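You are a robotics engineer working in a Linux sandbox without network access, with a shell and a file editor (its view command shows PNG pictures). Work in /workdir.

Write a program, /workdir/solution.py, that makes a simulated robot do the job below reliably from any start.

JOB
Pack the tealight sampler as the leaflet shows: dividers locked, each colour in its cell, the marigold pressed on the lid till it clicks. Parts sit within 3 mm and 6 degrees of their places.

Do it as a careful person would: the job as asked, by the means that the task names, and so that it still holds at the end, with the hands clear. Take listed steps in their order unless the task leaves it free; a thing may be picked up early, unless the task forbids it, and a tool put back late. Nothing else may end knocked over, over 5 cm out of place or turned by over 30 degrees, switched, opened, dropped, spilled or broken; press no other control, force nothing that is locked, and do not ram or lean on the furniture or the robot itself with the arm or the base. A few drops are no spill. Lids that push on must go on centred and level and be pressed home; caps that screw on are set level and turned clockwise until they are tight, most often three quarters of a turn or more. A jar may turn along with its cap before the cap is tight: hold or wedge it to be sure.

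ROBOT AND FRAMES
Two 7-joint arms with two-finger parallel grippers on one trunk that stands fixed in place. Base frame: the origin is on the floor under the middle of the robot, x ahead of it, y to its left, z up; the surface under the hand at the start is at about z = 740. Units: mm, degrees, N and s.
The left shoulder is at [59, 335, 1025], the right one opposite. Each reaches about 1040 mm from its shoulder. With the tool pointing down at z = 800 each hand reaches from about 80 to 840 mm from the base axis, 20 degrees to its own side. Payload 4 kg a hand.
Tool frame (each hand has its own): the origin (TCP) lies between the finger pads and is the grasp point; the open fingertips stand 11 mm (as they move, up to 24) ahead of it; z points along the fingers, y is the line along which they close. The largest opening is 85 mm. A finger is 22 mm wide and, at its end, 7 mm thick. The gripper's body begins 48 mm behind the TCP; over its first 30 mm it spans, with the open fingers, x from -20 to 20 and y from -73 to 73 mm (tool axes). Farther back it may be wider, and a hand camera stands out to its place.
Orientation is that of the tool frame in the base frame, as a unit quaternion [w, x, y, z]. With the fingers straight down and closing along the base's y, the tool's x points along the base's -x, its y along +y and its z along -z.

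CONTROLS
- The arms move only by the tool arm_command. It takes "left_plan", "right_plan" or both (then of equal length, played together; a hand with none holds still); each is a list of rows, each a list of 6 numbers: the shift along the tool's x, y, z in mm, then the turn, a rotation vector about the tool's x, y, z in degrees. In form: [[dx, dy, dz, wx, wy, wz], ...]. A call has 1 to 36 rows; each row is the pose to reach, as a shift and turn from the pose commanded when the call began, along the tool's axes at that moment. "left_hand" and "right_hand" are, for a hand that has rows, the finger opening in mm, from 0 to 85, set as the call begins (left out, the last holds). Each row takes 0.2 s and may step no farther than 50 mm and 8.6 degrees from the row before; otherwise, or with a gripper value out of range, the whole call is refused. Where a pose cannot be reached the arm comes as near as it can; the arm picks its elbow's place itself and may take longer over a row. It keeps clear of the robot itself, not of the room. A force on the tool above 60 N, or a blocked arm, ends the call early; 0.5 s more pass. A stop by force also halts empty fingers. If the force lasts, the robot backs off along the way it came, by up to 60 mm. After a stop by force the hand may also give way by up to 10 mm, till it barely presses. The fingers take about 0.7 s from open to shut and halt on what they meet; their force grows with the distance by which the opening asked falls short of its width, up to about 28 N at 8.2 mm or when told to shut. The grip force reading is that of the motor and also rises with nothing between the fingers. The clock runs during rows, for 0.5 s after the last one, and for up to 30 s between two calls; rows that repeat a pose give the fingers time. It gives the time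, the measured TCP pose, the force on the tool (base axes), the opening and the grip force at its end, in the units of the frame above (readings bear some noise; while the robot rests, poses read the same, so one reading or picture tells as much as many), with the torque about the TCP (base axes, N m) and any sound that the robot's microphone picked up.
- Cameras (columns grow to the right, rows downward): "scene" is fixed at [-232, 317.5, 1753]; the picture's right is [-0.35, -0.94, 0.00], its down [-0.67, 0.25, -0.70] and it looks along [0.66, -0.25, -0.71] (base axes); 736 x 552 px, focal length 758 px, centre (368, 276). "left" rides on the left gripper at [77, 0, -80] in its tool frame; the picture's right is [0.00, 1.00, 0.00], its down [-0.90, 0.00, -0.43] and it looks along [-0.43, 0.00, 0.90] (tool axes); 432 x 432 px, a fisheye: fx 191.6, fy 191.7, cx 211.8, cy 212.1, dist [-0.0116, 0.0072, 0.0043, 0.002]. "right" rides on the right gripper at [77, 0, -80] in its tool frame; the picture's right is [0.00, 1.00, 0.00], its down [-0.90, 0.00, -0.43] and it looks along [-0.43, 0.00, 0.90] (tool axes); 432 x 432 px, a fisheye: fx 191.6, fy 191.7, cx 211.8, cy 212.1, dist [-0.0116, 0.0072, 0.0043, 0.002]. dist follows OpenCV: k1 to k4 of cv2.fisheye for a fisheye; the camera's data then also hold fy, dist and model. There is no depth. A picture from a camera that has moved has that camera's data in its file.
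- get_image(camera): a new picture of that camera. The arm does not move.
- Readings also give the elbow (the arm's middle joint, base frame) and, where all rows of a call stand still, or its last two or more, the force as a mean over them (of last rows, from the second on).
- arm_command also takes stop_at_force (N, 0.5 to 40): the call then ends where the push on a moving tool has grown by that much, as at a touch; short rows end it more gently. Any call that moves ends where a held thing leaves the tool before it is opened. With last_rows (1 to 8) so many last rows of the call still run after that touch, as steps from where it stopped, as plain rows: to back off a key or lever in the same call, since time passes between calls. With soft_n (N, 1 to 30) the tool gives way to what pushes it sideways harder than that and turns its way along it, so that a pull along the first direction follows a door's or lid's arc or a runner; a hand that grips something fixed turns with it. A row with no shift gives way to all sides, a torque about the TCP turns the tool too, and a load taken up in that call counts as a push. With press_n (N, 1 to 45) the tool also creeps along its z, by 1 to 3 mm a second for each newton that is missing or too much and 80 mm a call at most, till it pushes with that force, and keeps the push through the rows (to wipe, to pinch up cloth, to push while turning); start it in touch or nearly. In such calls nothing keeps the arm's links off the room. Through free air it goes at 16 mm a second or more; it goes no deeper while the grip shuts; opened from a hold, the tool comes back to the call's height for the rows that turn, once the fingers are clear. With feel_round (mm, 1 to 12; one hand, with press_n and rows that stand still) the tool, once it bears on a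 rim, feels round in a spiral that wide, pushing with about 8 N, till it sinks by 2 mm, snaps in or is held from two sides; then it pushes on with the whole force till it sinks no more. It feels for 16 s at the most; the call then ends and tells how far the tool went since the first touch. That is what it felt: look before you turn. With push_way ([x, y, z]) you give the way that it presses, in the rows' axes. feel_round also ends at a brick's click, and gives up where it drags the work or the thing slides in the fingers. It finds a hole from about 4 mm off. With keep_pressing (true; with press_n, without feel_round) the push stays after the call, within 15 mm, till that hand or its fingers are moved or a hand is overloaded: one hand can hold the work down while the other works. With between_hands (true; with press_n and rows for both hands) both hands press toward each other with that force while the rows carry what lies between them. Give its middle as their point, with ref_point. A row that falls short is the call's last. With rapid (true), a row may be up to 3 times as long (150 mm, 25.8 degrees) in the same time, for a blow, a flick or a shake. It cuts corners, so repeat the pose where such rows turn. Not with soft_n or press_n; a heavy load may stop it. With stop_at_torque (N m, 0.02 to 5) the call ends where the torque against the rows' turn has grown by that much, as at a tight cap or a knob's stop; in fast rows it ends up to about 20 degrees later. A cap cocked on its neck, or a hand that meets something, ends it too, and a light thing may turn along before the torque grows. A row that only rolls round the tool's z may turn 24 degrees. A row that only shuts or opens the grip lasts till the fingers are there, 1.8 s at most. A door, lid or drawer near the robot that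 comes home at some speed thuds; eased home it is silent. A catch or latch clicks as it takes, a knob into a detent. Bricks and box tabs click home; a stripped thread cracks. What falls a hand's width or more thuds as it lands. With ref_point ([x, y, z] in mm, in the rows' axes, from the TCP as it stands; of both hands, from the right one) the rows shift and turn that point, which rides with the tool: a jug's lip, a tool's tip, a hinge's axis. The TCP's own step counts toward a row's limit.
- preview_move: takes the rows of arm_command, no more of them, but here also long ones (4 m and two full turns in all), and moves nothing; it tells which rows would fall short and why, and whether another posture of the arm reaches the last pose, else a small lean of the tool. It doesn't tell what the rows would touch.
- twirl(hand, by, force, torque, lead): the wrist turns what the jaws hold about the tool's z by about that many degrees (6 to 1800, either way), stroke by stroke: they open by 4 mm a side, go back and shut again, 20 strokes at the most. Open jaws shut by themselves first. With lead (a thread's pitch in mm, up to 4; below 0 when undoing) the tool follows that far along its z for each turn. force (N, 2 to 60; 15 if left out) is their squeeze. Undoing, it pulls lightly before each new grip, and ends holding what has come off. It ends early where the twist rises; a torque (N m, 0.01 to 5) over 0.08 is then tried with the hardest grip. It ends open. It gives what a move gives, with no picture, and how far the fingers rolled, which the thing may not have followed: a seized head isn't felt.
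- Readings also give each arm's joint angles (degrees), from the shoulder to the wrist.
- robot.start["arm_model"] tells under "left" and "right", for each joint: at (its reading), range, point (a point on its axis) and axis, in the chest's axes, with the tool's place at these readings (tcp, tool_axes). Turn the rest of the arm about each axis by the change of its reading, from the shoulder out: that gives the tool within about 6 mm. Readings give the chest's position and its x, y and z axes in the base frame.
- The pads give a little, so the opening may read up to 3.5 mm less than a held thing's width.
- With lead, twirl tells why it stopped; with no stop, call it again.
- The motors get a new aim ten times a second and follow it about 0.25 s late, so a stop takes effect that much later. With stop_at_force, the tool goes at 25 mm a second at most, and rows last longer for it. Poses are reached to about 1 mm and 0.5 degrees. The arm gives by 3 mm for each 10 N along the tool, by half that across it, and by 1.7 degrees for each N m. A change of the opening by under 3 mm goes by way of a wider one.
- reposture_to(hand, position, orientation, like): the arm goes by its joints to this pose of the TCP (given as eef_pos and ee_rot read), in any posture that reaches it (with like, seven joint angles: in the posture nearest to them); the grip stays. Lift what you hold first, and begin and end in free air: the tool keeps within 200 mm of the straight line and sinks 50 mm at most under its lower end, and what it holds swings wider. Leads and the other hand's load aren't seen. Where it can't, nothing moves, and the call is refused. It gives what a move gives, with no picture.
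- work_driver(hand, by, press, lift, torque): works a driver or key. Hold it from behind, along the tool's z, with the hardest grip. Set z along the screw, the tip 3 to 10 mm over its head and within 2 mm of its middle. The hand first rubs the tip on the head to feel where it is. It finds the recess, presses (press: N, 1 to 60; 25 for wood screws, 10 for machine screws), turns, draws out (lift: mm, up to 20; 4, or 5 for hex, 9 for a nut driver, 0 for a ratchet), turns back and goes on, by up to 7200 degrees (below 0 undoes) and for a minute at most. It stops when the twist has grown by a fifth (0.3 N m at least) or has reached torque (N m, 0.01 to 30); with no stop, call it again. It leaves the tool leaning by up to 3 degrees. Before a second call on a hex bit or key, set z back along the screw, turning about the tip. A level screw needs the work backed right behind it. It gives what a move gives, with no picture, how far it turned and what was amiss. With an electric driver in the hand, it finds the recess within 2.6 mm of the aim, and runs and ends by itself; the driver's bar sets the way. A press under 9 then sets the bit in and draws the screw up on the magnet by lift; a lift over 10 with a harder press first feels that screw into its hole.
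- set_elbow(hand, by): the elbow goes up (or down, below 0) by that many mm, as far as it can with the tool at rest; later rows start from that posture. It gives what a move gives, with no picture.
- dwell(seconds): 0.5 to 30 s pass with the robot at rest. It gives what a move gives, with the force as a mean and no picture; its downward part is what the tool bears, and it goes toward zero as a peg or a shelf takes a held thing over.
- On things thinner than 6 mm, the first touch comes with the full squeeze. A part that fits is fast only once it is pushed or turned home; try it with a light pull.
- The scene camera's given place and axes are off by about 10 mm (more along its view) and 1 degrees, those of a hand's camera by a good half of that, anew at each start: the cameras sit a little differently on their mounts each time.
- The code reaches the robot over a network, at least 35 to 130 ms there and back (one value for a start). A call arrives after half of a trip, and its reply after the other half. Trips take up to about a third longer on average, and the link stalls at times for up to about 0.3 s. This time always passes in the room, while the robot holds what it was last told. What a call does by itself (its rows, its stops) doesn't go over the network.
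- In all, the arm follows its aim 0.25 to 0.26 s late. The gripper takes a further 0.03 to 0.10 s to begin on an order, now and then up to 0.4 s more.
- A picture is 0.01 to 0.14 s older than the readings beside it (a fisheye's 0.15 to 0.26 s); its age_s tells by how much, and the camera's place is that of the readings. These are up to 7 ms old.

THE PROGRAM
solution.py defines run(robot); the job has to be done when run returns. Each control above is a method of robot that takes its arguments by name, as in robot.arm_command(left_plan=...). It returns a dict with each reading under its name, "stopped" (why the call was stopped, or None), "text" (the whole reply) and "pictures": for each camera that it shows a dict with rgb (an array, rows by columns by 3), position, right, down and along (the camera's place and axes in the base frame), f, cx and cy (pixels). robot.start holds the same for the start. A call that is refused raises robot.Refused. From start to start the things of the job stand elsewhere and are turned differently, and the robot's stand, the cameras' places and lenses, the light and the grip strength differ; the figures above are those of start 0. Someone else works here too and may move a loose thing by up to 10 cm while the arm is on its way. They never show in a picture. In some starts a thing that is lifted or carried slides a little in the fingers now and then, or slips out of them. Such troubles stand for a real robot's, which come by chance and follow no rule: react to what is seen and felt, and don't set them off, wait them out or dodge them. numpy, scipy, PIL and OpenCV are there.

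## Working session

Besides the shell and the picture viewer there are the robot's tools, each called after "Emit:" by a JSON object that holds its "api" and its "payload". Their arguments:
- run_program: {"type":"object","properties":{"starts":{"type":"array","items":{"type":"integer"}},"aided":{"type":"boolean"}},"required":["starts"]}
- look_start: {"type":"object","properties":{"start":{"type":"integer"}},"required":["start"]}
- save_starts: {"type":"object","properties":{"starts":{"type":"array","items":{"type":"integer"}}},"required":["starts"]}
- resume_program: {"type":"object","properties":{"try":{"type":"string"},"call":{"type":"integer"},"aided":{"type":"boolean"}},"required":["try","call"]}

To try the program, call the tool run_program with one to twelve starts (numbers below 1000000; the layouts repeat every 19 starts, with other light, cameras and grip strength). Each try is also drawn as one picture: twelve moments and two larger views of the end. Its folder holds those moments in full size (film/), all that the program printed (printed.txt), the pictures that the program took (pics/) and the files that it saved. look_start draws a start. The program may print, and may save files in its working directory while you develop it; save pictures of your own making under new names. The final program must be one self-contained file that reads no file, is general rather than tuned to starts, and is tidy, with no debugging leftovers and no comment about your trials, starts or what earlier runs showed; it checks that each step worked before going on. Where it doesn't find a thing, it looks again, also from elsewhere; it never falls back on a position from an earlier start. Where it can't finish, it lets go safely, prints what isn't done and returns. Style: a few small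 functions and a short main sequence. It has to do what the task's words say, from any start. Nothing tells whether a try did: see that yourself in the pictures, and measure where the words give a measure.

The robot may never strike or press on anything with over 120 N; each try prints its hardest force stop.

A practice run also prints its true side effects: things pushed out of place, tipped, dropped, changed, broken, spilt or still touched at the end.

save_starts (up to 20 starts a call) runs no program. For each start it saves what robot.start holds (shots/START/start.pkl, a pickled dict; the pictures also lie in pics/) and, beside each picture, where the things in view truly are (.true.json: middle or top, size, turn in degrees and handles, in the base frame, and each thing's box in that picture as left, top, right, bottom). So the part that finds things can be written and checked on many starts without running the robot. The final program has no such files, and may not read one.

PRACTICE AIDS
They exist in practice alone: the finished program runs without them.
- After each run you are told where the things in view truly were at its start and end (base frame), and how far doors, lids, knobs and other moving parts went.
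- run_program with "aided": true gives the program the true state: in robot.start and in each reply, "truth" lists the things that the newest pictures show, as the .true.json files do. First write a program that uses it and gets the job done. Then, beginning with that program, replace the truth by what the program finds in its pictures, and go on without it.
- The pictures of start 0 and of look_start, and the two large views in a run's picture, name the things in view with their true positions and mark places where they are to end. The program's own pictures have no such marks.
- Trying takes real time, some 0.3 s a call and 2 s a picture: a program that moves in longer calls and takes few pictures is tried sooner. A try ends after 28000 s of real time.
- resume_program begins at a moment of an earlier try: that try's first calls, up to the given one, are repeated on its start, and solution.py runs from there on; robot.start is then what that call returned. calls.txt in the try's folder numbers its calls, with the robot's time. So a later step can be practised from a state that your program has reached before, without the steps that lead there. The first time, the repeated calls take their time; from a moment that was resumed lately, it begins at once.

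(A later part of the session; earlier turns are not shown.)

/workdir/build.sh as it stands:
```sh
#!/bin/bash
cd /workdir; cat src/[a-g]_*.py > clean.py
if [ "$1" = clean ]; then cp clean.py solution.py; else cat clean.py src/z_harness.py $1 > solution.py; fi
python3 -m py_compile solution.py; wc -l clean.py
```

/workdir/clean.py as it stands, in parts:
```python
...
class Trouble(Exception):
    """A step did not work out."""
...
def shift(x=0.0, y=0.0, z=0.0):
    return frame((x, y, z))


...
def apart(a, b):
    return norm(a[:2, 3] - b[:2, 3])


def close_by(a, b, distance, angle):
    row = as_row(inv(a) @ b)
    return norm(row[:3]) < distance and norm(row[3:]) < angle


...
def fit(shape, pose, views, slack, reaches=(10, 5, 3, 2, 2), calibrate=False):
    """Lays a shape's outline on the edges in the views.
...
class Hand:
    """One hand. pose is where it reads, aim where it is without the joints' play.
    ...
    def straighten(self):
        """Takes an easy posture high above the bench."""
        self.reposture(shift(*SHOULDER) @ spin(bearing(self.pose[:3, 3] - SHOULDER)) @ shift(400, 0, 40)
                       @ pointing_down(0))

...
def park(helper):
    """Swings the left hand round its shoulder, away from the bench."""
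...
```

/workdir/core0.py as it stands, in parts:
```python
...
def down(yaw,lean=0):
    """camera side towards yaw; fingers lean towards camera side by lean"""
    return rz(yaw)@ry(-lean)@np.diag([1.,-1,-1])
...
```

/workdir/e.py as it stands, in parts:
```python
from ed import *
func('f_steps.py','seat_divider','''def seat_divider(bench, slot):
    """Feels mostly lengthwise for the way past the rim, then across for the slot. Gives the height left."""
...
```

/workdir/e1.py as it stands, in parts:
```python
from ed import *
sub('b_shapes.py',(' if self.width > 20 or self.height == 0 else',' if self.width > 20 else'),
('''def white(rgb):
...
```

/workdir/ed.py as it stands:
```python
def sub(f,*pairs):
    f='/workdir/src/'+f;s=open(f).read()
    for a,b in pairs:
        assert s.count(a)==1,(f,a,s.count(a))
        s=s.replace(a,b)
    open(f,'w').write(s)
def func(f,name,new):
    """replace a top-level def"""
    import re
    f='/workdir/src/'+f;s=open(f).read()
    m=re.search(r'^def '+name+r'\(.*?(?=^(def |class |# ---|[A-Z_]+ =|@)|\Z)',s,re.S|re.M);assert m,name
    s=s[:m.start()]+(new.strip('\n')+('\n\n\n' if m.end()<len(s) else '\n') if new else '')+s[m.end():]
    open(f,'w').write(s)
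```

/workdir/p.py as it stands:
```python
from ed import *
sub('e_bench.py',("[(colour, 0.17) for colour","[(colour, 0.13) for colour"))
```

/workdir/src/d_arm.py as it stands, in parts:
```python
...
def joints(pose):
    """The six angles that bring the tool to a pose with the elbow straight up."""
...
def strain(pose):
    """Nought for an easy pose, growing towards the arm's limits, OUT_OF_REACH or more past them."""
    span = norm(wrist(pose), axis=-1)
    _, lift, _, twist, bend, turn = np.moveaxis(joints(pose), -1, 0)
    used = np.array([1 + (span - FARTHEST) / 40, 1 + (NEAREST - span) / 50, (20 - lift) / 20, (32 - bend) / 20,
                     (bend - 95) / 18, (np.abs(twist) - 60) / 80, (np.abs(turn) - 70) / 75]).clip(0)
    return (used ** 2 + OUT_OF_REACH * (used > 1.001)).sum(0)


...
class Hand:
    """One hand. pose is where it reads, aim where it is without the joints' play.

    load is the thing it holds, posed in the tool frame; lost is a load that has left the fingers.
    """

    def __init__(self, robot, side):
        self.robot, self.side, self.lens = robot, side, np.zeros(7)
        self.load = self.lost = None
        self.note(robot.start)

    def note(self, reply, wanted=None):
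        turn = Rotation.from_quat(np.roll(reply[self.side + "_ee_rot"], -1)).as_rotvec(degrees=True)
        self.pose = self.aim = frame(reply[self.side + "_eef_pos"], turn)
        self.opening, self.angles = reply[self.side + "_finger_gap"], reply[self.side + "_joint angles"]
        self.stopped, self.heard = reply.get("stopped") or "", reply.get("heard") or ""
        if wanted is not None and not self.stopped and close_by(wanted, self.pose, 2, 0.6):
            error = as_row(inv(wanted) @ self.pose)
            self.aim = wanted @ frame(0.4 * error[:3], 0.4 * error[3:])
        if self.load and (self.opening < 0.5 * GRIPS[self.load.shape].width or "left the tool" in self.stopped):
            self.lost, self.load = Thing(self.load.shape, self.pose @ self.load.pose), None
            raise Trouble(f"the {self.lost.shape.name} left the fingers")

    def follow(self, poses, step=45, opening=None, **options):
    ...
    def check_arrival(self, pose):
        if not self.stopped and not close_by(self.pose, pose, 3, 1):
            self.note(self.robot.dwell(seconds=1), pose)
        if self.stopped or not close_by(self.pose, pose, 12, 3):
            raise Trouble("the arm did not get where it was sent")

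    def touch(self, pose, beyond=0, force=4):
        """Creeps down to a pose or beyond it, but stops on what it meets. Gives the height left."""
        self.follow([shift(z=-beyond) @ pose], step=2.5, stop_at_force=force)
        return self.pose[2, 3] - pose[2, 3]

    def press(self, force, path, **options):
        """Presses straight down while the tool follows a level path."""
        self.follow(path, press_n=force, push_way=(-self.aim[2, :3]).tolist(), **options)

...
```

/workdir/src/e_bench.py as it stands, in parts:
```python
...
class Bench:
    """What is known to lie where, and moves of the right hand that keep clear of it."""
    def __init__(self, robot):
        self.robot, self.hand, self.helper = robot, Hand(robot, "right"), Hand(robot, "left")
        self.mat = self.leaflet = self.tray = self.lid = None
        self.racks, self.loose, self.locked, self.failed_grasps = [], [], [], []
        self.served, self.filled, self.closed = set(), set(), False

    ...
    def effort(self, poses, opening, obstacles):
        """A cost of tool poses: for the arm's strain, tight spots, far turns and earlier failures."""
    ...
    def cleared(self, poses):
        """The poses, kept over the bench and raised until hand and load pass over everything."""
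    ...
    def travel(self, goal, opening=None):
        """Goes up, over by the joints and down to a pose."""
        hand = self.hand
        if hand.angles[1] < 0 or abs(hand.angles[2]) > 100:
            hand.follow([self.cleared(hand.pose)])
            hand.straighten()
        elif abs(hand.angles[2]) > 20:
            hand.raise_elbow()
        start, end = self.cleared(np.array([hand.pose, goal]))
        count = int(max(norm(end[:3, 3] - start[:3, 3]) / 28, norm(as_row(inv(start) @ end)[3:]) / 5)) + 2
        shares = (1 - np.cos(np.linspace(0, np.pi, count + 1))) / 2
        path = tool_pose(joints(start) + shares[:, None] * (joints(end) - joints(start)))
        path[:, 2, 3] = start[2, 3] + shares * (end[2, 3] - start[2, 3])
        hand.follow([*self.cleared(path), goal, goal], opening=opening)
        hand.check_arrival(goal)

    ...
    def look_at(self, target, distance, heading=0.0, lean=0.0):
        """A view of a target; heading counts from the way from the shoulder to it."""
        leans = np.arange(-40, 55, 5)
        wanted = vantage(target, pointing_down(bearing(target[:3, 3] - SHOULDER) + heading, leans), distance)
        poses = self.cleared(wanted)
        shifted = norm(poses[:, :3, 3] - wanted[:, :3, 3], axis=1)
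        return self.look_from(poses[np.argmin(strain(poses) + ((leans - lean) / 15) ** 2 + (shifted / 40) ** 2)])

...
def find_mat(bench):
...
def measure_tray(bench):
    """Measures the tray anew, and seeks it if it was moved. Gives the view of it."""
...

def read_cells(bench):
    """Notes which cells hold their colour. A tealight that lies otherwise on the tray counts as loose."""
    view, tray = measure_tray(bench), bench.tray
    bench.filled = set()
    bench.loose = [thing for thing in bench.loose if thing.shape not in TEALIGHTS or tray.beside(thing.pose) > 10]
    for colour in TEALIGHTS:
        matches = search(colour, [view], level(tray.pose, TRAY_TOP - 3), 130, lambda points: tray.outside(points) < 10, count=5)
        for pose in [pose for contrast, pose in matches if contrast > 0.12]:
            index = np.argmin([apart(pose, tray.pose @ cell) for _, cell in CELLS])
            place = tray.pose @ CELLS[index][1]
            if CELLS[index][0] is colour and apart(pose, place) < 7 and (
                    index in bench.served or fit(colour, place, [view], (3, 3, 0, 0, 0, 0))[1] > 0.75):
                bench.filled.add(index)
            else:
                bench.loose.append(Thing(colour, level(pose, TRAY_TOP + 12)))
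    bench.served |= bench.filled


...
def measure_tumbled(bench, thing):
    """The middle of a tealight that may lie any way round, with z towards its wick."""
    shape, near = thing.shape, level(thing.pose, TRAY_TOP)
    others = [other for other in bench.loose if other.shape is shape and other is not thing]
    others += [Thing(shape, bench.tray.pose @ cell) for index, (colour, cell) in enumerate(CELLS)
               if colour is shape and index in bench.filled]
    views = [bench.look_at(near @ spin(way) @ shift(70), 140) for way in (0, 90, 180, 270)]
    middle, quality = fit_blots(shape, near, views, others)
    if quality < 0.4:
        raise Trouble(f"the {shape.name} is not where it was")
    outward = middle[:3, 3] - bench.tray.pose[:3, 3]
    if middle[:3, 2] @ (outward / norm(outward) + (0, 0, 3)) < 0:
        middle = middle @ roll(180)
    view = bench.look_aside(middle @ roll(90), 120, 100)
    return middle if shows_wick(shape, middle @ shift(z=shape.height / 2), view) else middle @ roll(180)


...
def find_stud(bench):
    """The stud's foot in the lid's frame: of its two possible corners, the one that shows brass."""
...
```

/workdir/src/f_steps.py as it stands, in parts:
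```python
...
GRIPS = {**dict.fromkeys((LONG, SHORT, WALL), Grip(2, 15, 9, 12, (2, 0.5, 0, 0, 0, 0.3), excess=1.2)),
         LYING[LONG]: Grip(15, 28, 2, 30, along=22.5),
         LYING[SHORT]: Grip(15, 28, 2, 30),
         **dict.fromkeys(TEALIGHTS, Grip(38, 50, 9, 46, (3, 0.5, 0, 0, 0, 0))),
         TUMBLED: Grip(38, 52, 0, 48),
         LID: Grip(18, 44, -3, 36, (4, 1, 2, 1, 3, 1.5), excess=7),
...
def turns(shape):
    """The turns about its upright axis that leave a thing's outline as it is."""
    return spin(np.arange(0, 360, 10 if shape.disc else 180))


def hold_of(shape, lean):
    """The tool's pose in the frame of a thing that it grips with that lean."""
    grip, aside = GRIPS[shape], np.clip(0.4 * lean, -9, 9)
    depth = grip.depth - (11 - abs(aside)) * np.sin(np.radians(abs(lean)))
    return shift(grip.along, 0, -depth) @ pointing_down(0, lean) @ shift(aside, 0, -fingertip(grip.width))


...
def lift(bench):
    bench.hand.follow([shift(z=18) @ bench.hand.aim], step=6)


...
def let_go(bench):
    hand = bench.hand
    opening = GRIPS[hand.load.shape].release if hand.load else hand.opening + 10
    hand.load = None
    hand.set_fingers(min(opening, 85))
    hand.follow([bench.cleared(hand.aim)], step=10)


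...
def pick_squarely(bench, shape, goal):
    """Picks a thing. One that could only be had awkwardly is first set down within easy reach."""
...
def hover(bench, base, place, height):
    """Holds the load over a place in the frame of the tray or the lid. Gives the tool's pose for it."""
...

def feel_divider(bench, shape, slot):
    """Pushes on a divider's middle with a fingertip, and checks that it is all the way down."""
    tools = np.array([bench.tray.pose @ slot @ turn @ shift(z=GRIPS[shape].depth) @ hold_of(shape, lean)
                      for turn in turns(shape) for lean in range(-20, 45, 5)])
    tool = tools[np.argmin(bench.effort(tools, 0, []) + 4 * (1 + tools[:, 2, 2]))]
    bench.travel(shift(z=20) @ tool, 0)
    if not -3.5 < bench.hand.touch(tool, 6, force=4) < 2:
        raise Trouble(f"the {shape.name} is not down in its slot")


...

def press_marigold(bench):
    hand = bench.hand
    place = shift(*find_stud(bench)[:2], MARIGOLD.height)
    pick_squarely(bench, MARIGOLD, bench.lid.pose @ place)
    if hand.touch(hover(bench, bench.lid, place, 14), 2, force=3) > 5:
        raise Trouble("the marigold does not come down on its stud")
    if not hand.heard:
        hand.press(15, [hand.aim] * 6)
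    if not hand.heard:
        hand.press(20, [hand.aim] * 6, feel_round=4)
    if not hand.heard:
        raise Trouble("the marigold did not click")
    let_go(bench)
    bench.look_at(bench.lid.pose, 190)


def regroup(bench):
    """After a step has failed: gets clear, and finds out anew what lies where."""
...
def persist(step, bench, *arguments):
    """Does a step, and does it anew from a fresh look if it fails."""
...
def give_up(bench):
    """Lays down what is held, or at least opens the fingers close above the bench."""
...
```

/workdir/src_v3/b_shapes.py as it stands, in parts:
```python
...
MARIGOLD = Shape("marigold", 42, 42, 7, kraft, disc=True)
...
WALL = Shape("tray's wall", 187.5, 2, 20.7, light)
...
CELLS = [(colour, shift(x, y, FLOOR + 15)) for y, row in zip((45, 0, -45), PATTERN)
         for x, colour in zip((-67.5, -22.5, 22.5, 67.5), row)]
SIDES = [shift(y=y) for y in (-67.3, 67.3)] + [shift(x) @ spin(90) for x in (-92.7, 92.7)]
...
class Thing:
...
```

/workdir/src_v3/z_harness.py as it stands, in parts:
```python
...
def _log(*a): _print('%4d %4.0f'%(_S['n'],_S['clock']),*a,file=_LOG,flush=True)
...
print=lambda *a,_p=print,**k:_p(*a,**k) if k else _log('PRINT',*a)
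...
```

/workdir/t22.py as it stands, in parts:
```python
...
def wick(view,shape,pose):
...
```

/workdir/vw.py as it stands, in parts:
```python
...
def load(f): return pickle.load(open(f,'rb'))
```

View /workdir/start0/pics/000_scene.png

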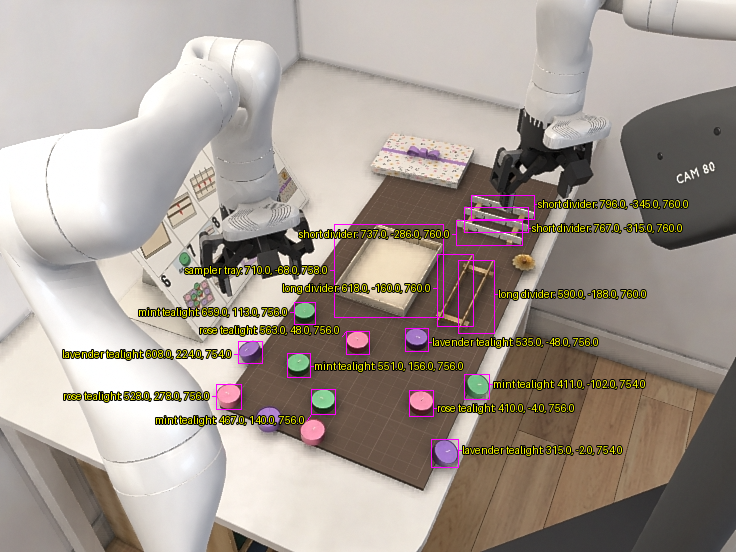

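```bash
cd /workdir && cp -r src src_v4 && cat x4.py && python3 - <<'E'
from ed import *
sub('b_shapes.py',("zip((-67.5, -22.5, 22.5, 67.5), row)","zip((-68, -22.5, 22.5, 68), row)"))
sub('d_arm.py',
("    _, lift, _, twist, bend, turn = np.moveaxis(joints(pose), -1, 0)","    pan, lift, _, twist, bend, turn = np.moveaxis(joints(pose), -1, 0)"),
("""(20 - lift) / 20, (32 - bend) / 20,
                     (bend - 95) / 18,""","""(pan - 68) / 18, (20 - lift) / 20,
                     (32 - bend) / 20, (bend - 95) / 18,"""),
("""    load is the thing it holds, posed in the tool frame; lost is a load that has left the fingers.
""","""    load is the thing it holds, posed in the tool frame; lost is a load that has left the fingers;
    heard is the last sound.
"""),
("        self.load = self.lost = None\n","        self.load, self.lost, self.heard, self.stuck = None, None, \"\", False\n"),
('reply.get("heard") or ""','reply.get("heard") or self.heard'),
("""        if self.stopped or not close_by(self.pose, pose, 12, 3):
""","""        self.stuck = not self.stopped and not close_by(self.pose, pose, 12, 3)
        if self.stopped or self.stuck:
"""))
sub('e_bench.py',
("        if hand.angles[1] < 0 or abs(hand.angles[2]) > 100:\n            hand.follow([self.cleared(hand.pose)])",
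 "        if hand.stuck or hand.angles[1] < 0 or abs(hand.angles[2]) > 100:\n            hand.follow([self.cleared(hand.pose)])"),
('''    """Notes which cells hold their colour. A tealight that lies otherwise on the tray counts as loose."""
    view, tray = measure_tray(bench), bench.tray
    bench.filled = set()
''','''    """Notes the tealights that sit in their cells. One that lies otherwise on the tray counts as loose."""
    view, tray = measure_tray(bench), bench.tray
    bench.filled = {}
'''),
("bench.filled.add(index)","bench.filled[index] = fit(replace(colour, edges=(0,), detail=None), place, [view], (3, 3, 0, 0, 0, 0))[0]"),
("bench.served |= bench.filled","bench.served.update(bench.filled)"),
("self.served, self.filled, self.closed = set(), set(), False","self.served, self.filled, self.closed = set(), {}, False"),
("""    others += [Thing(shape, bench.tray.pose @ cell) for index, (colour, cell) in enumerate(CELLS)
               if colour is shape and index in bench.filled]
""","""    others += [Thing(shape, pose) for index, pose in bench.filled.items() if CELLS[index][0] is shape]
"""))
func('f_steps.py','feel_divider','''def fingertips_on(bench, spots):
    """The easiest pose of the tool that has its fingertips on one of these spots."""
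    tools = np.concatenate([spots @ shift(z=GRIPS[WALL].depth) @ hold_of(WALL, lean) for lean in range(-20, 45, 5)])
    return tools[np.argmin(bench.effort(tools, 0, []) + 4 * (1 + tools[:, 2, 2]))]


def feel_divider(bench, shape, slot):
    """Pushes on a divider's middle with a fingertip, and checks that it is all the way down."""
    tool = fingertips_on(bench, bench.tray.pose @ slot @ turns(shape))
    bench.travel(shift(z=20) @ tool, 0)
    if not -3.5 < bench.hand.touch(tool, 6, force=4) < 2:
        raise Trouble(f"the {shape.name} is not down in its slot")


def centre_tealight(bench, index):
    """Slides a tealight to the middle of its cell, with the fingertips either side of its wick."""
    hand, (colour, cell) = bench.hand, CELLS[index]
    for _ in range(4):
        place = bench.tray.pose @ cell
        pose = bench.filled.get(index, place)
        if apart(pose, place) < 1.9:
            return
        tool = fingertips_on(bench, pose @ turns(colour))
        bench.travel(shift(z=14) @ tool, 10)
        if hand.touch(tool, 5, force=2) < 3:
            hand.press(2, [place @ inv(pose) @ hand.aim] * 3)
        lift(bench)
        read_cells(bench)
''')
sub('f_steps.py',("""        read_cells(bench)
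    if index not in bench.filled:
""","""        read_cells(bench)
    centre_tealight(bench, index)
    if index not in bench.filled:
"""))
func('f_steps.py','press_marigold','''def press_marigold(bench):
    hand = bench.hand
    place = shift(*find_stud(bench)[:2], MARIGOLD.height)
    pick_squarely(bench, MARIGOLD, bench.lid.pose @ place)
    home, hand.heard = hover(bench, bench.lid, place, 14), ""
    if hand.touch(home, 2, force=3) > 5:
        raise Trouble("the marigold does not come down on its stud")
    for _ in range(3):
        if not hand.heard.endswith("snap"):
            hand.press(15, [hand.aim] * 6, feel_round=4)
    if not hand.heard.endswith("snap"):
        raise Trouble("the marigold did not click")
    let_go(bench)
    bench.look_at(bench.lid.pose, 190)
    if not hand.heard.endswith("snap"):
        raise Trouble("the marigold came loose again")
''')
E
git diff --stat 2>/dev/null; grep -n "def touch" -A5 src/d_arm.py
```

```text
def _run(robot):
    bench = Bench(robot)
    try:
        park(bench.helper);find_mat(bench);bench.hand.straighten()
        persist(survey, bench);persist(draw_tray_near, bench)
        global read_cells
        read_cells=measure_tray
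        bench.cells=[c for c,_ in CELLS]
        persist(close_lid, bench);persist(press_marigold, bench);print("Done.")
    except Trouble as trouble:
        print(f"Not done: {trouble}");give_up(bench)
120:    def touch(self, pose, beyond=0, force=4):
121-        """Creeps down to a pose or beyond it, but stops on what it meets. Gives the height left."""
122-        self.follow([shift(z=-beyond) @ pose], step=2.5, stop_at_force=force)
123-        return self.pose[2, 3] - pose[2, 3]
124-
125-    def press(self, force, path, **options):
```

```bash
cd /workdir && cat > x12.py <<'E'
_hover=hover;_first=[1]
def hover(bench,base,place,height):
    if bench.hand.load.shape is MARIGOLD and _first:
        _first.pop();a=rng.random()*6.28;r=rng.choice([2.0,2.5,3.0]);_log('NOTE offset',r,round(a,1),'old' if OLD else 'new')
        place=shift(r*np.cos(a),r*np.sin(a))@place
    return _hover(bench,base,place,height)
_press=Hand.press;_old=[1]
def press(s,force,path,**k):
    if 'feel_round' in k and OLD and _old: _old.pop();k={}
    _press(s,force,path,**k)
    if s.load and s.load.shape is MARIGOLD:_log('NOTE press',k,s.heard,s.stopped[:110],_S['calls'][-1][3]['right_force'])
Hand.press=press
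def _run(robot):
    global rng,OLD,read_cells
    bench = Bench(robot)
    rng=np.random.default_rng(int(abs(robot.start['right_eef_pos'][0]*1000+robot.start['right_eef_pos'][2]*10)));OLD=rng.random()<0.5
    try:
        park(bench.helper);find_mat(bench);bench.hand.straighten()
        persist(survey, bench);persist(draw_tray_near, bench)
        read_cells=measure_tray
        bench.filled=dict.fromkeys(range(12))
        persist(close_lid, bench);persist(press_marigold, bench);print("Done.")
    except Trouble as trouble:
        print(f"Not done: {trouble}");give_up(bench)
E
./build.sh x12.py
```

```text
1483 clean.py
```

Emit:
{"api": "run_program", "payload": {"starts": [58,59,60,61,62,63,69,70,71,72,75,67], "aided": true}}

```text
start 58: the program ran to its end; ended at 168 s after 71 calls; force stops 0; side effects: none; picture: runs/037_start58/film.png
truly, at the start (base frame, mm): sampler tray middle [484.0, -515.0, 758.0], turned 78.0 degrees; long divider middle [284.0, -450.0, 760.0], turned -90.0 degrees; long divider middle [324.0, -450.0, 760.0], turned -90.0 degrees; short divider middle [319.0, -623.0, 760.0], turned 0.0 degrees; short divider middle [319.0, -665.0, 760.0], turned 0.0 degrees; short divider middle [319.0, -707.0, 760.0], turned 0.0 degrees; rose tealight middle [221.0, -421.0, 754.0], turned -142.0 degrees; lavender tealight middle [518.0, -287.0, 756.0], turned -94.0 degrees; mint tealight middle [585.0, -182.0, 755.0], turned -119.0 degrees; rose tealight middle [223.0, -85.0, 755.0], turned 26.0 degrees; lavender tealight middle [346.0, -77.0, 756.0], turned 60.0 degrees; mint tealight middle [585.0, -107.0, 755.0], turned -120.0 degrees; mint tealight middle [299.0, -162.0, 756.0], turned 147.0 degrees; lavender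 tealight middle [465.0, -64.0, 756.0], turned -21.0 degrees; rose tealight middle [379.0, -306.0, 756.0], turned 1.0 degrees; mint tealight middle [244.0, -579.0, 756.0], turned 154.0 degrees
truly, at the end (base frame, mm): sampler tray middle [484.0, -515.0, 758.0], turned 78.0 degrees; long divider middle [284.0, -450.0, 760.0], turned -90.0 degrees; long divider middle [324.0, -450.0, 760.0], turned -90.0 degrees; short divider middle [319.0, -623.0, 760.0], turned 0.0 degrees; short divider middle [319.0, -665.0, 760.0], turned 0.0 degrees; short divider middle [319.0, -707.0, 760.0], turned 0.0 degrees; rose tealight middle [221.0, -421.0, 754.0], turned -142.0 degrees; lavender tealight middle [518.0, -287.0, 756.0], turned -94.0 degrees; mint tealight middle [585.0, -182.0, 755.0], turned -119.0 degrees; rose tealight middle [223.0, -85.0, 755.0], turned 26.0 degrees; lavender tealight middle [346.0, -77.0, 756.0], turned 60.0 degrees; mint tealight middle [585.0, -107.0, 755.0], turned -120.0 degrees; mint tealight middle [299.0, -162.0, 756.0], turned 147.0 degrees; lavender tealight middle [465.0, -64.0, 756.0], turned -21.0 degrees; rose tealight middle [379.0, -306.0, 756.0], turned 1.0 degrees; mint tealight middle [244.0, -579.0, 756.0], turned 154.0 degrees

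start 59: the program ran to its end; ended at 157 s after 65 calls; force stops 0; side effects: none; picture: runs/037_start59/film.png
truly, at the start (base frame, mm): sampler tray middle [454.0, -450.0, 758.0], turned -90.0 degrees; long divider middle [284.0, -450.0, 760.0], turned -90.0 degrees; long divider middle [324.0, -450.0, 760.0], turned -90.0 degrees; short divider middle [319.0, -623.0, 760.0], turned 0.0 degrees; short divider middle [319.0, -665.0, 760.0], turned 0.0 degrees; short divider middle [319.0, -707.0, 760.0], turned 0.0 degrees; rose tealight middle [577.0, -196.0, 756.0], turned 118.0 degrees; lavender tealight middle [488.0, -261.0, 756.0], turned 69.0 degrees; mint tealight middle [441.0, -166.0, 756.0], turned 102.0 degrees; rose tealight middle [217.0, -344.0, 753.0], turned -141.0 degrees; lavender tealight middle [518.0, -87.0, 756.0], turned -70.0 degrees; mint tealight middle [293.0, -94.0, 756.0], turned 86.0 degrees; mint tealight middle [225.0, -142.0, 756.0], turned -23.0 degrees; lavender tealight middle [325.0, -296.0, 756.0], turned 97.0 degrees; rose tealight middle [326.0, -233.0, 756.0], turned 24.0 degrees; mint tealight middle [232.0, -416.0, 756.0], turned 123.0 degrees
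truly, at the end (base frame, mm): sampler tray middle [456.0, -451.0, 758.0], turned -90.0 degrees; long divider middle [284.0, -450.0, 760.0], turned -90.0 degrees; long divider middle [324.0, -450.0, 760.0], turned -90.0 degrees; short divider middle [319.0, -623.0, 760.0], turned 0.0 degrees; short divider middle [319.0, -665.0, 760.0], turned 0.0 degrees; short divider middle [319.0, -707.0, 760.0], turned 0.0 degrees; rose tealight middle [577.0, -196.0, 756.0], turned 118.0 degrees; lavender tealight middle [488.0, -261.0, 756.0], turned 69.0 degrees; mint tealight middle [441.0, -166.0, 756.0], turned 102.0 degrees; rose tealight middle [217.0, -344.0, 753.0], turned -141.0 degrees; lavender tealight middle [518.0, -87.0, 756.0], turned -70.0 degrees; mint tealight middle [293.0, -94.0, 756.0], turned 86.0 degrees; mint tealight middle [225.0, -142.0, 756.0], turned -23.0 degrees; lavender tealight middle [325.0, -296.0, 756.0], turned 97.0 degrees; rose tealight middle [326.0, -233.0, 756.0], turned 24.0 degrees; mint tealight middle [232.0, -416.0, 756.0], turned 123.0 degrees

start 60: the program ran to its end; ended at 163 s after 67 calls; force stops 0; side effects: none; picture: runs/037_start60/film.png
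truly, at the start (base frame, mm): sampler tray middle [493.0, -414.0, 758.0], turned 6.0 degrees; long divider middle [334.0, -450.0, 760.0], turned -90.0 degrees; long divider middle [374.0, -450.0, 760.0], turned -90.0 degrees; short divider middle [369.0, -623.0, 760.0], turned 0.0 degrees; short divider middle [369.0, -665.0, 760.0], turned 0.0 degrees; short divider middle [369.0, -707.0, 760.0], turned 0.0 degrees; rose tealight middle [274.0, -370.0, 755.0], turned 12.0 degrees; lavender tealight middle [528.0, -160.0, 756.0], turned -173.0 degrees; mint tealight middle [527.0, -76.0, 756.0], turned 44.0 degrees; rose tealight middle [365.0, -287.0, 756.0], turned 120.0 degrees; lavender tealight middle [646.0, -168.0, 753.0], turned -163.0 degrees; mint tealight middle [485.0, -286.0, 756.0], turned 100.0 degrees; mint tealight middle [586.0, -181.0, 756.0], turned -9.0 degrees; lavender tealight middle [274.0, -210.0, 755.0], turned -101.0 degrees; rose tealight middle [606.0, -281.0, 756.0], turned -164.0 degrees; mint tealight middle [285.0, -146.0, 756.0], turned 157.0 degrees
truly, at the end (base frame, mm): sampler tray middle [494.0, -411.0, 758.0], turned 5.0 degrees; long divider middle [334.0, -450.0, 760.0], turned -90.0 degrees; long divider middle [374.0, -450.0, 760.0], turned -90.0 degrees; short divider middle [369.0, -623.0, 760.0], turned 0.0 degrees; short divider middle [369.0, -665.0, 760.0], turned 0.0 degrees; short divider middle [369.0, -707.0, 760.0], turned 0.0 degrees; rose tealight middle [274.0, -370.0, 755.0], turned 12.0 degrees; lavender tealight middle [528.0, -160.0, 756.0], turned -173.0 degrees; mint tealight middle [527.0, -76.0, 756.0], turned 44.0 degrees; rose tealight middle [365.0, -287.0, 756.0], turned 120.0 degrees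; lavender tealight middle [646.0, -168.0, 753.0], turned -163.0 degrees; mint tealight middle [485.0, -286.0, 756.0], turned 100.0 degrees; mint tealight middle [586.0, -181.0, 756.0], turned -9.0 degrees; lavender tealight middle [274.0, -210.0, 755.0], turned -101.0 degrees; rose tealight middle [606.0, -281.0, 756.0], turned -164.0 degrees; mint tealight middle [285.0, -146.0, 756.0], turned 157.0 degrees

start 61: the program ran to its end; ended at 164 s after 67 calls; force stops 0; side effects: none; picture: runs/037_start61/film.png
truly, at the start (base frame, mm): sampler tray middle [550.0, -429.0, 758.0], turned -94.0 degrees; long divider middle [384.0, -400.0, 760.0], turned -90.0 degrees; long divider middle [424.0, -400.0, 760.0], turned -90.0 degrees; short divider middle [419.0, -573.0, 760.0], turned 0.0 degrees; short divider middle [419.0, -615.0, 760.0], turned 0.0 degrees; short divider middle [419.0, -657.0, 760.0], turned 0.0 degrees; rose tealight middle [603.0, -236.0, 756.0], turned -56.0 degrees; lavender tealight middle [686.0, -108.0, 754.0], turned 30.0 degrees; mint tealight middle [447.0, -13.0, 756.0], turned 115.0 degrees; rose tealight middle [324.0, -133.0, 755.0], turned -179.0 degrees; lavender tealight middle [506.0, -93.0, 756.0], turned 105.0 degrees; mint tealight middle [324.0, -202.0, 755.0], turned 46.0 degrees; mint tealight middle [621.0, -154.0, 756.0], turned -161.0 degrees; lavender tealight middle [515.0, 0.0, 754.0], turned -67.0 degrees; rose tealight middle [349.0, -16.0, 756.0], turned 114.0 degrees; mint tealight middle [323.0, -347.0, 755.0], turned 4.0 degrees
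truly, at the end (base frame, mm): sampler tray middle [552.0, -428.0, 758.0], turned -94.0 degrees; long divider middle [384.0, -400.0, 760.0], turned -90.0 degrees; long divider middle [424.0, -400.0, 760.0], turned -90.0 degrees; short divider middle [419.0, -573.0, 760.0], turned 0.0 degrees; short divider middle [419.0, -615.0, 760.0], turned 0.0 degrees; short divider middle [419.0, -657.0, 760.0], turned 0.0 degrees; rose tealight middle [603.0, -236.0, 756.0], turned -56.0 degrees; lavender tealight middle [687.0, -108.0, 754.0], turned 30.0 degrees; mint tealight middle [447.0, -13.0, 756.0], turned 115.0 degrees; rose tealight middle [324.0, -133.0, 755.0], turned -179.0 degrees; lavender tealight middle [506.0, -93.0, 756.0], turned 105.0 degrees; mint tealight middle [323.0, -202.0, 755.0], turned 46.0 degrees; mint tealight middle [621.0, -154.0, 756.0], turned -161.0 degrees; lavender tealight middle [515.0, 0.0, 754.0], turned -67.0 degrees; rose tealight middle [349.0, -16.0, 756.0], turned 114.0 degrees; mint tealight middle [323.0, -347.0, 755.0], turned 4.0 degrees

start 62: the program ran to its end; ended at 272 s after 105 calls; force stops 0; side effects: none; picture: runs/037_start62/film.png
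truly, at the start (base frame, mm): sampler tray middle [460.0, -433.0, 758.0], turned 13.0 degrees; long divider middle [284.0, -450.0, 760.0], turned -90.0 degrees; long divider middle [324.0, -450.0, 760.0], turned -90.0 degrees; short divider middle [319.0, -623.0, 760.0], turned 0.0 degrees; short divider middle [319.0, -665.0, 760.0], turned 0.0 degrees; short divider middle [319.0, -707.0, 760.0], turned 0.0 degrees; rose tealight middle [425.0, -218.0, 756.0], turned -4.0 degrees; lavender tealight middle [354.0, -137.0, 756.0], turned 149.0 degrees; mint tealight middle [517.0, -308.0, 756.0], turned -116.0 degrees; rose tealight middle [460.0, -54.0, 755.0], turned 34.0 degrees; lavender tealight middle [448.0, -277.0, 756.0], turned -58.0 degrees; mint tealight middle [530.0, -79.0, 756.0], turned 83.0 degrees; mint tealight middle [648.0, -107.0, 748.0], turned -10.0 degrees; lavender tealight middle [217.0, -333.0, 753.0], turned 125.0 degrees; rose tealight middle [259.0, -88.0, 756.0], turned 61.0 degrees; mint tealight middle [287.0, -319.0, 756.0], turned -18.0 degrees
truly, at the end (base frame, mm): sampler tray middle [462.0, -433.0, 758.0], turned 14.0 degrees; long divider middle [284.0, -450.0, 760.0], turned -90.0 degrees; long divider middle [324.0, -450.0, 760.0], turned -90.0 degrees; short divider middle [319.0, -623.0, 760.0], turned 0.0 degrees; short divider middle [319.0, -665.0, 760.0], turned 0.0 degrees; short divider middle [319.0, -707.0, 760.0], turned 0.0 degrees; rose tealight middle [425.0, -218.0, 756.0], turned -4.0 degrees; lavender tealight middle [354.0, -137.0, 756.0], turned 149.0 degrees; mint tealight middle [517.0, -308.0, 756.0], turned -116.0 degrees; rose tealight middle [460.0, -53.0, 755.0], turned 34.0 degrees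; lavender tealight middle [448.0, -277.0, 756.0], turned -58.0 degrees; mint tealight middle [530.0, -79.0, 756.0], turned 83.0 degrees; mint tealight middle [648.0, -107.0, 748.0], turned -10.0 degrees; lavender tealight middle [217.0, -333.0, 753.0], turned 125.0 degrees; rose tealight middle [259.0, -88.0, 756.0], turned 61.0 degrees; mint tealight middle [287.0, -319.0, 756.0], turned -18.0 degrees

start 63: the program ran to its end; ended at 279 s after 106 calls; force stops 0; side effects: none; picture: runs/037_start63/film.png
truly, at the start (base frame, mm): sampler tray middle [454.0, -400.0, 758.0], turned -90.0 degrees; long divider middle [284.0, -400.0, 760.0], turned -90.0 degrees; long divider middle [324.0, -400.0, 760.0], turned -90.0 degrees; short divider middle [319.0, -573.0, 760.0], turned 0.0 degrees; short divider middle [319.0, -615.0, 760.0], turned 0.0 degrees; short divider middle [319.0, -657.0, 760.0], turned 0.0 degrees; rose tealight middle [569.0, -36.0, 756.0], turned -18.0 degrees; lavender tealight middle [375.0, -192.0, 756.0], turned -164.0 degrees; mint tealight middle [565.0, -147.0, 756.0], turned -180.0 degrees; rose tealight middle [506.0, -237.0, 756.0], turned -86.0 degrees; lavender tealight middle [263.0, -263.0, 756.0], turned -164.0 degrees; mint tealight middle [393.0, -250.0, 756.0], turned -177.0 degrees; mint tealight middle [232.0, -41.0, 756.0], turned 61.0 degrees; lavender tealight middle [557.0, -350.0, 756.0], turned -84.0 degrees; rose tealight middle [455.0, -16.0, 756.0], turned -19.0 degrees; mint tealight middle [318.0, -36.0, 756.0], turned -3.0 degrees
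truly, at the end (base frame, mm): sampler tray middle [459.0, -401.0, 758.0], turned -90.0 degrees; long divider middle [284.0, -400.0, 760.0], turned -90.0 degrees; long divider middle [324.0, -400.0, 760.0], turned -90.0 degrees; short divider middle [319.0, -573.0, 760.0], turned 0.0 degrees; short divider middle [319.0, -615.0, 760.0], turned 0.0 degrees; short divider middle [319.0, -657.0, 760.0], turned 0.0 degrees; rose tealight middle [569.0, -36.0, 756.0], turned -18.0 degrees; lavender tealight middle [375.0, -192.0, 756.0], turned -164.0 degrees; mint tealight middle [565.0, -147.0, 756.0], turned -180.0 degrees; rose tealight middle [506.0, -237.0, 756.0], turned -86.0 degrees; lavender tealight middle [263.0, -263.0, 756.0], turned -164.0 degrees; mint tealight middle [393.0, -250.0, 756.0], turned -177.0 degrees; mint tealight middle [232.0, -41.0, 756.0], turned 62.0 degrees; lavender tealight middle [557.0, -350.0, 756.0], turned -84.0 degrees; rose tealight middle [455.0, -16.0, 756.0], turned -19.0 degrees; mint tealight middle [318.0, -36.0, 756.0], turned -3.0 degrees

start 69: the program ran to its end; ended at 158 s after 67 calls; force stops 0; side effects: none; picture: runs/037_start69/film.png
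truly, at the start (base frame, mm): sampler tray middle [514.0, -357.0, 758.0], turned 3.0 degrees; long divider middle [334.0, -400.0, 760.0], turned -90.0 degrees; long divider middle [374.0, -400.0, 760.0], turned -90.0 degrees; short divider middle [369.0, -573.0, 760.0], turned 0.0 degrees; short divider middle [369.0, -615.0, 760.0], turned 0.0 degrees; short divider middle [369.0, -657.0, 760.0], turned 0.0 degrees; rose tealight middle [637.0, -142.0, 754.0], turned -92.0 degrees; lavender tealight middle [399.0, -1.0, 754.0], turned 134.0 degrees; mint tealight middle [536.0, -200.0, 756.0], turned 8.0 degrees; rose tealight middle [482.0, -33.0, 756.0], turned 105.0 degrees; lavender tealight middle [431.0, -245.0, 756.0], turned 174.0 degrees; mint tealight middle [601.0, -501.0, 756.0], turned -10.0 degrees; mint tealight middle [369.0, -70.0, 756.0], turned 161.0 degrees; lavender tealight middle [285.0, -377.0, 756.0], turned 167.0 degrees; rose tealight middle [284.0, -209.0, 756.0], turned -8.0 degrees; mint tealight middle [344.0, -172.0, 756.0], turned -90.0 degrees
truly, at the end (base frame, mm): sampler tray middle [516.0, -357.0, 758.0], turned 3.0 degrees; long divider middle [334.0, -400.0, 760.0], turned -90.0 degrees; long divider middle [374.0, -400.0, 760.0], turned -90.0 degrees; short divider middle [369.0, -573.0, 760.0], turned 0.0 degrees; short divider middle [369.0, -615.0, 760.0], turned 0.0 degrees; short divider middle [369.0, -657.0, 760.0], turned 0.0 degrees; rose tealight middle [637.0, -142.0, 754.0], turned -92.0 degrees; lavender tealight middle [399.0, -1.0, 754.0], turned 134.0 degrees; mint tealight middle [536.0, -200.0, 756.0], turned 8.0 degrees; rose tealight middle [482.0, -33.0, 756.0], turned 105.0 degrees; lavender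 tealight middle [431.0, -245.0, 756.0], turned 174.0 degrees; mint tealight middle [601.0, -501.0, 756.0], turned -10.0 degrees; mint tealight middle [369.0, -70.0, 756.0], turned 161.0 degrees; lavender tealight middle [285.0, -377.0, 756.0], turned 167.0 degrees; rose tealight middle [284.0, -209.0, 756.0], turned -8.0 degrees; mint tealight middle [344.0, -172.0, 756.0], turned -91.0 degrees

start 70: the program ran to its end; ended at 187 s after 83 calls; force stops 0; side effects: none; picture: runs/037_start70/film.png
truly, at the start (base frame, mm): sampler tray middle [479.0, -499.0, 758.0], turned 4.0 degrees; long divider middle [280.0, -450.0, 760.0], turned -90.0 degrees; long divider middle [320.0, -451.0, 760.0], turned -90.0 degrees; short divider middle [314.0, -624.0, 760.0], turned 0.0 degrees; short divider middle [313.0, -666.0, 760.0], turned 0.0 degrees; short divider middle [313.0, -708.0, 760.0], turned 0.0 degrees; rose tealight middle [379.0, -100.0, 756.0], turned -169.0 degrees; lavender tealight middle [513.0, -379.0, 756.0], turned 168.0 degrees; mint tealight middle [446.0, -63.0, 756.0], turned 90.0 degrees; rose tealight middle [428.0, -168.0, 756.0], turned 171.0 degrees; lavender tealight middle [506.0, -219.0, 756.0], turned -147.0 degrees; mint tealight middle [223.0, -148.0, 755.0], turned -148.0 degrees; mint tealight middle [529.0, -71.0, 756.0], turned -17.0 degrees; lavender tealight middle [380.0, -339.0, 756.0], turned 68.0 degrees; rose tealight middle [271.0, -84.0, 756.0], turned 27.0 degrees; mint tealight middle [304.0, -578.0, 756.0], turned 163.0 degrees
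truly, at the end (base frame, mm): sampler tray middle [478.0, -498.0, 758.0], turned 3.0 degrees; long divider middle [280.0, -450.0, 760.0], turned -90.0 degrees; long divider middle [320.0, -451.0, 760.0], turned -90.0 degrees; short divider middle [314.0, -624.0, 760.0], turned 0.0 degrees; short divider middle [313.0, -666.0, 760.0], turned 0.0 degrees; short divider middle [313.0, -708.0, 760.0], turned 0.0 degrees; rose tealight middle [379.0, -100.0, 756.0], turned -169.0 degrees; lavender tealight middle [513.0, -379.0, 756.0], turned 168.0 degrees; mint tealight middle [446.0, -64.0, 756.0], turned 90.0 degrees; rose tealight middle [428.0, -168.0, 756.0], turned 171.0 degrees; lavender tealight middle [506.0, -219.0, 756.0], turned -147.0 degrees; mint tealight middle [223.0, -148.0, 755.0], turned -148.0 degrees; mint tealight middle [529.0, -71.0, 756.0], turned -17.0 degrees; lavender tealight middle [380.0, -339.0, 756.0], turned 68.0 degrees; rose tealight middle [271.0, -84.0, 756.0], turned 27.0 degrees; mint tealight middle [304.0, -578.0, 756.0], turned 163.0 degrees

start 71: the program ran to its end; ended at 162 s after 68 calls; force stops 0; side effects: none; picture: runs/037_start71/film.png
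truly, at the start (base frame, mm): sampler tray middle [466.0, -478.0, 758.0], turned 66.0 degrees; long divider middle [284.0, -450.0, 760.0], turned -90.0 degrees; long divider middle [324.0, -450.0, 760.0], turned -90.0 degrees; short divider middle [319.0, -623.0, 760.0], turned 0.0 degrees; short divider middle [319.0, -665.0, 760.0], turned 0.0 degrees; short divider middle [319.0, -707.0, 760.0], turned 0.0 degrees; rose tealight middle [530.0, -220.0, 756.0], turned -79.0 degrees; lavender tealight middle [591.0, -120.0, 753.0], turned 11.0 degrees; mint tealight middle [590.0, -192.0, 753.0], turned -81.0 degrees; rose tealight middle [529.0, -165.0, 756.0], turned 178.0 degrees; lavender tealight middle [354.0, -191.0, 756.0], turned 142.0 degrees; mint tealight middle [430.0, -238.0, 756.0], turned -75.0 degrees; mint tealight middle [287.0, -83.0, 756.0], turned -177.0 degrees; lavender tealight middle [224.0, -533.0, 755.0], turned -18.0 degrees; rose tealight middle [230.0, -294.0, 756.0], turned -128.0 degrees; mint tealight middle [462.0, -94.0, 756.0], turned -43.0 degrees
truly, at the end (base frame, mm): sampler tray middle [466.0, -477.0, 758.0], turned 67.0 degrees; long divider middle [284.0, -450.0, 760.0], turned -90.0 degrees; long divider middle [324.0, -450.0, 760.0], turned -90.0 degrees; short divider middle [319.0, -623.0, 760.0], turned 0.0 degrees; short divider middle [319.0, -665.0, 760.0], turned 0.0 degrees; short divider middle [319.0, -707.0, 760.0], turned 0.0 degrees; rose tealight middle [530.0, -220.0, 756.0], turned -79.0 degrees; lavender tealight middle [591.0, -120.0, 753.0], turned 11.0 degrees; mint tealight middle [590.0, -192.0, 753.0], turned -81.0 degrees; rose tealight middle [529.0, -165.0, 756.0], turned 178.0 degrees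; lavender tealight middle [354.0, -191.0, 756.0], turned 142.0 degrees; mint tealight middle [430.0, -238.0, 756.0], turned -75.0 degrees; mint tealight middle [287.0, -83.0, 756.0], turned -177.0 degrees; lavender tealight middle [224.0, -533.0, 755.0], turned -18.0 degrees; rose tealight middle [230.0, -294.0, 756.0], turned -128.0 degrees; mint tealight middle [462.0, -94.0, 756.0], turned -43.0 degrees

start 72: the program ran to its end; ended at 162 s after 68 calls; force stops 0; side effects: none; picture: runs/037_start72/film.png
truly, at the start (base frame, mm): sampler tray middle [509.0, -433.0, 758.0], turned 6.0 degrees; long divider middle [334.0, -450.0, 760.0], turned -90.0 degrees; long divider middle [374.0, -450.0, 760.0], turned -90.0 degrees; short divider middle [369.0, -623.0, 760.0], turned 0.0 degrees; short divider middle [369.0, -665.0, 760.0], turned 0.0 degrees; short divider middle [369.0, -707.0, 760.0], turned 0.0 degrees; rose tealight middle [638.0, -174.0, 754.0], turned 75.0 degrees; lavender tealight middle [322.0, -53.0, 754.0], turned 77.0 degrees; mint tealight middle [551.0, -143.0, 756.0], turned 67.0 degrees; rose tealight middle [477.0, -54.0, 755.0], turned 167.0 degrees; lavender tealight middle [409.0, -150.0, 756.0], turned -119.0 degrees; mint tealight middle [570.0, -69.0, 756.0], turned 100.0 degrees; mint tealight middle [343.0, -220.0, 756.0], turned -153.0 degrees; lavender tealight middle [388.0, -89.0, 756.0], turned -166.0 degrees; rose tealight middle [272.0, -144.0, 754.0], turned -169.0 degrees; mint tealight middle [295.0, -283.0, 756.0], turned -2.0 degrees
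truly, at the end (base frame, mm): sampler tray middle [509.0, -433.0, 758.0], turned 7.0 degrees; long divider middle [334.0, -450.0, 760.0], turned -90.0 degrees; long divider middle [374.0, -450.0, 760.0], turned -90.0 degrees; short divider middle [369.0, -623.0, 760.0], turned 0.0 degrees; short divider middle [369.0, -665.0, 760.0], turned 0.0 degrees; short divider middle [369.0, -707.0, 760.0], turned 0.0 degrees; rose tealight middle [638.0, -174.0, 754.0], turned 75.0 degrees; lavender tealight middle [322.0, -53.0, 754.0], turned 77.0 degrees; mint tealight middle [551.0, -143.0, 756.0], turned 67.0 degrees; rose tealight middle [477.0, -54.0, 755.0], turned 167.0 degrees; lavender tealight middle [409.0, -150.0, 756.0], turned -119.0 degrees; mint tealight middle [570.0, -69.0, 756.0], turned 101.0 degrees; mint tealight middle [343.0, -220.0, 756.0], turned -153.0 degrees; lavender tealight middle [388.0, -89.0, 756.0], turned -166.0 degrees; rose tealight middle [272.0, -144.0, 754.0], turned -169.0 degrees; mint tealight middle [295.0, -283.0, 756.0], turned -2.0 degrees

start 75: the program ran to its end; ended at 164 s after 66 calls; force stops 0; side effects: none; picture: runs/037_start75/film.png
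truly, at the start (base frame, mm): sampler tray middle [490.0, -477.0, 758.0], turned 97.0 degrees; long divider middle [334.0, -450.0, 760.0], turned -90.0 degrees; long divider middle [374.0, -450.0, 760.0], turned -90.0 degrees; short divider middle [369.0, -623.0, 760.0], turned 0.0 degrees; short divider middle [369.0, -665.0, 760.0], turned 0.0 degrees; short divider middle [369.0, -707.0, 760.0], turned 0.0 degrees; rose tealight middle [583.0, -253.0, 756.0], turned 72.0 degrees; lavender tealight middle [626.0, -85.0, 756.0], turned -91.0 degrees; mint tealight middle [580.0, -152.0, 756.0], turned 94.0 degrees; rose tealight middle [480.0, -312.0, 756.0], turned 79.0 degrees; lavender tealight middle [644.0, -157.0, 753.0], turned 125.0 degrees; mint tealight middle [271.0, -284.0, 754.0], turned 67.0 degrees; mint tealight middle [494.0, -241.0, 756.0], turned -100.0 degrees; lavender tealight middle [275.0, -155.0, 756.0], turned 140.0 degrees; rose tealight middle [346.0, -172.0, 756.0], turned 125.0 degrees; mint tealight middle [513.0, -182.0, 756.0], turned -177.0 degrees
truly, at the end (base frame, mm): sampler tray middle [492.0, -477.0, 758.0], turned 97.0 degrees; long divider middle [334.0, -450.0, 760.0], turned -90.0 degrees; long divider middle [374.0, -450.0, 760.0], turned -90.0 degrees; short divider middle [369.0, -623.0, 760.0], turned 0.0 degrees; short divider middle [369.0, -665.0, 760.0], turned 0.0 degrees; short divider middle [369.0, -707.0, 760.0], turned 0.0 degrees; rose tealight middle [583.0, -253.0, 756.0], turned 72.0 degrees; lavender tealight middle [626.0, -85.0, 756.0], turned -91.0 degrees; mint tealight middle [580.0, -152.0, 756.0], turned 94.0 degrees; rose tealight middle [480.0, -312.0, 756.0], turned 79.0 degrees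; lavender tealight middle [644.0, -157.0, 753.0], turned 125.0 degrees; mint tealight middle [271.0, -284.0, 754.0], turned 67.0 degrees; mint tealight middle [494.0, -241.0, 756.0], turned -100.0 degrees; lavender tealight middle [275.0, -155.0, 755.0], turned 140.0 degrees; rose tealight middle [346.0, -172.0, 756.0], turned 125.0 degrees; mint tealight middle [513.0, -182.0, 756.0], turned -177.0 degrees

start 67: the program ran to its end; ended at 164 s after 67 calls; force stops 0; side effects: none; picture: runs/037_start67/film.png
truly, at the start (base frame, mm): sampler tray middle [504.0, 0.0, 758.0], turned -90.0 degrees; long divider middle [334.0, 0.0, 760.0], turned -90.0 degrees; long divider middle [374.0, 0.0, 760.0], turned -90.0 degrees; short divider middle [369.0, -173.0, 760.0], turned 0.0 degrees; short divider middle [369.0, -215.0, 760.0], turned 0.0 degrees; short divider middle [369.0, -257.0, 760.0], turned 0.0 degrees; rose tealight middle [644.0, 275.0, 753.0], turned 119.0 degrees; lavender tealight middle [466.0, 156.0, 756.0], turned 46.0 degrees; mint tealight middle [400.0, 208.0, 756.0], turned 91.0 degrees; rose tealight middle [363.0, 370.0, 756.0], turned 74.0 degrees; lavender tealight middle [479.0, 288.0, 756.0], turned -23.0 degrees; mint tealight middle [283.0, -9.0, 756.0], turned -100.0 degrees; mint tealight middle [547.0, 150.0, 756.0], turned -107.0 degrees; lavender tealight middle [427.0, 394.0, 756.0], turned 133.0 degrees; rose tealight middle [537.0, 375.0, 756.0], turned -16.0 degrees; mint tealight middle [274.0, -85.0, 755.0], turned -3.0 degrees
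truly, at the end (base frame, mm): sampler tray middle [504.0, 0.0, 758.0], turned -90.0 degrees; long divider middle [334.0, 0.0, 760.0], turned -90.0 degrees; long divider middle [374.0, 0.0, 760.0], turned -90.0 degrees; short divider middle [369.0, -173.0, 760.0], turned 0.0 degrees; short divider middle [369.0, -215.0, 760.0], turned 0.0 degrees; short divider middle [369.0, -257.0, 760.0], turned 0.0 degrees; rose tealight middle [644.0, 275.0, 753.0], turned 119.0 degrees; lavender tealight middle [466.0, 156.0, 756.0], turned 46.0 degrees; mint tealight middle [400.0, 208.0, 756.0], turned 91.0 degrees; rose tealight middle [363.0, 370.0, 756.0], turned 74.0 degrees; lavender tealight middle [479.0, 288.0, 756.0], turned -23.0 degrees; mint tealight middle [283.0, -9.0, 756.0], turned -100.0 degrees; mint tealight middle [547.0, 150.0, 756.0], turned -107.0 degrees; lavender tealight middle [427.0, 394.0, 755.0], turned 133.0 degrees; rose tealight middle [537.0, 375.0, 756.0], turned -16.0 degrees; mint tealight middle [274.0, -85.0, 755.0], turned -3.0 degrees
```

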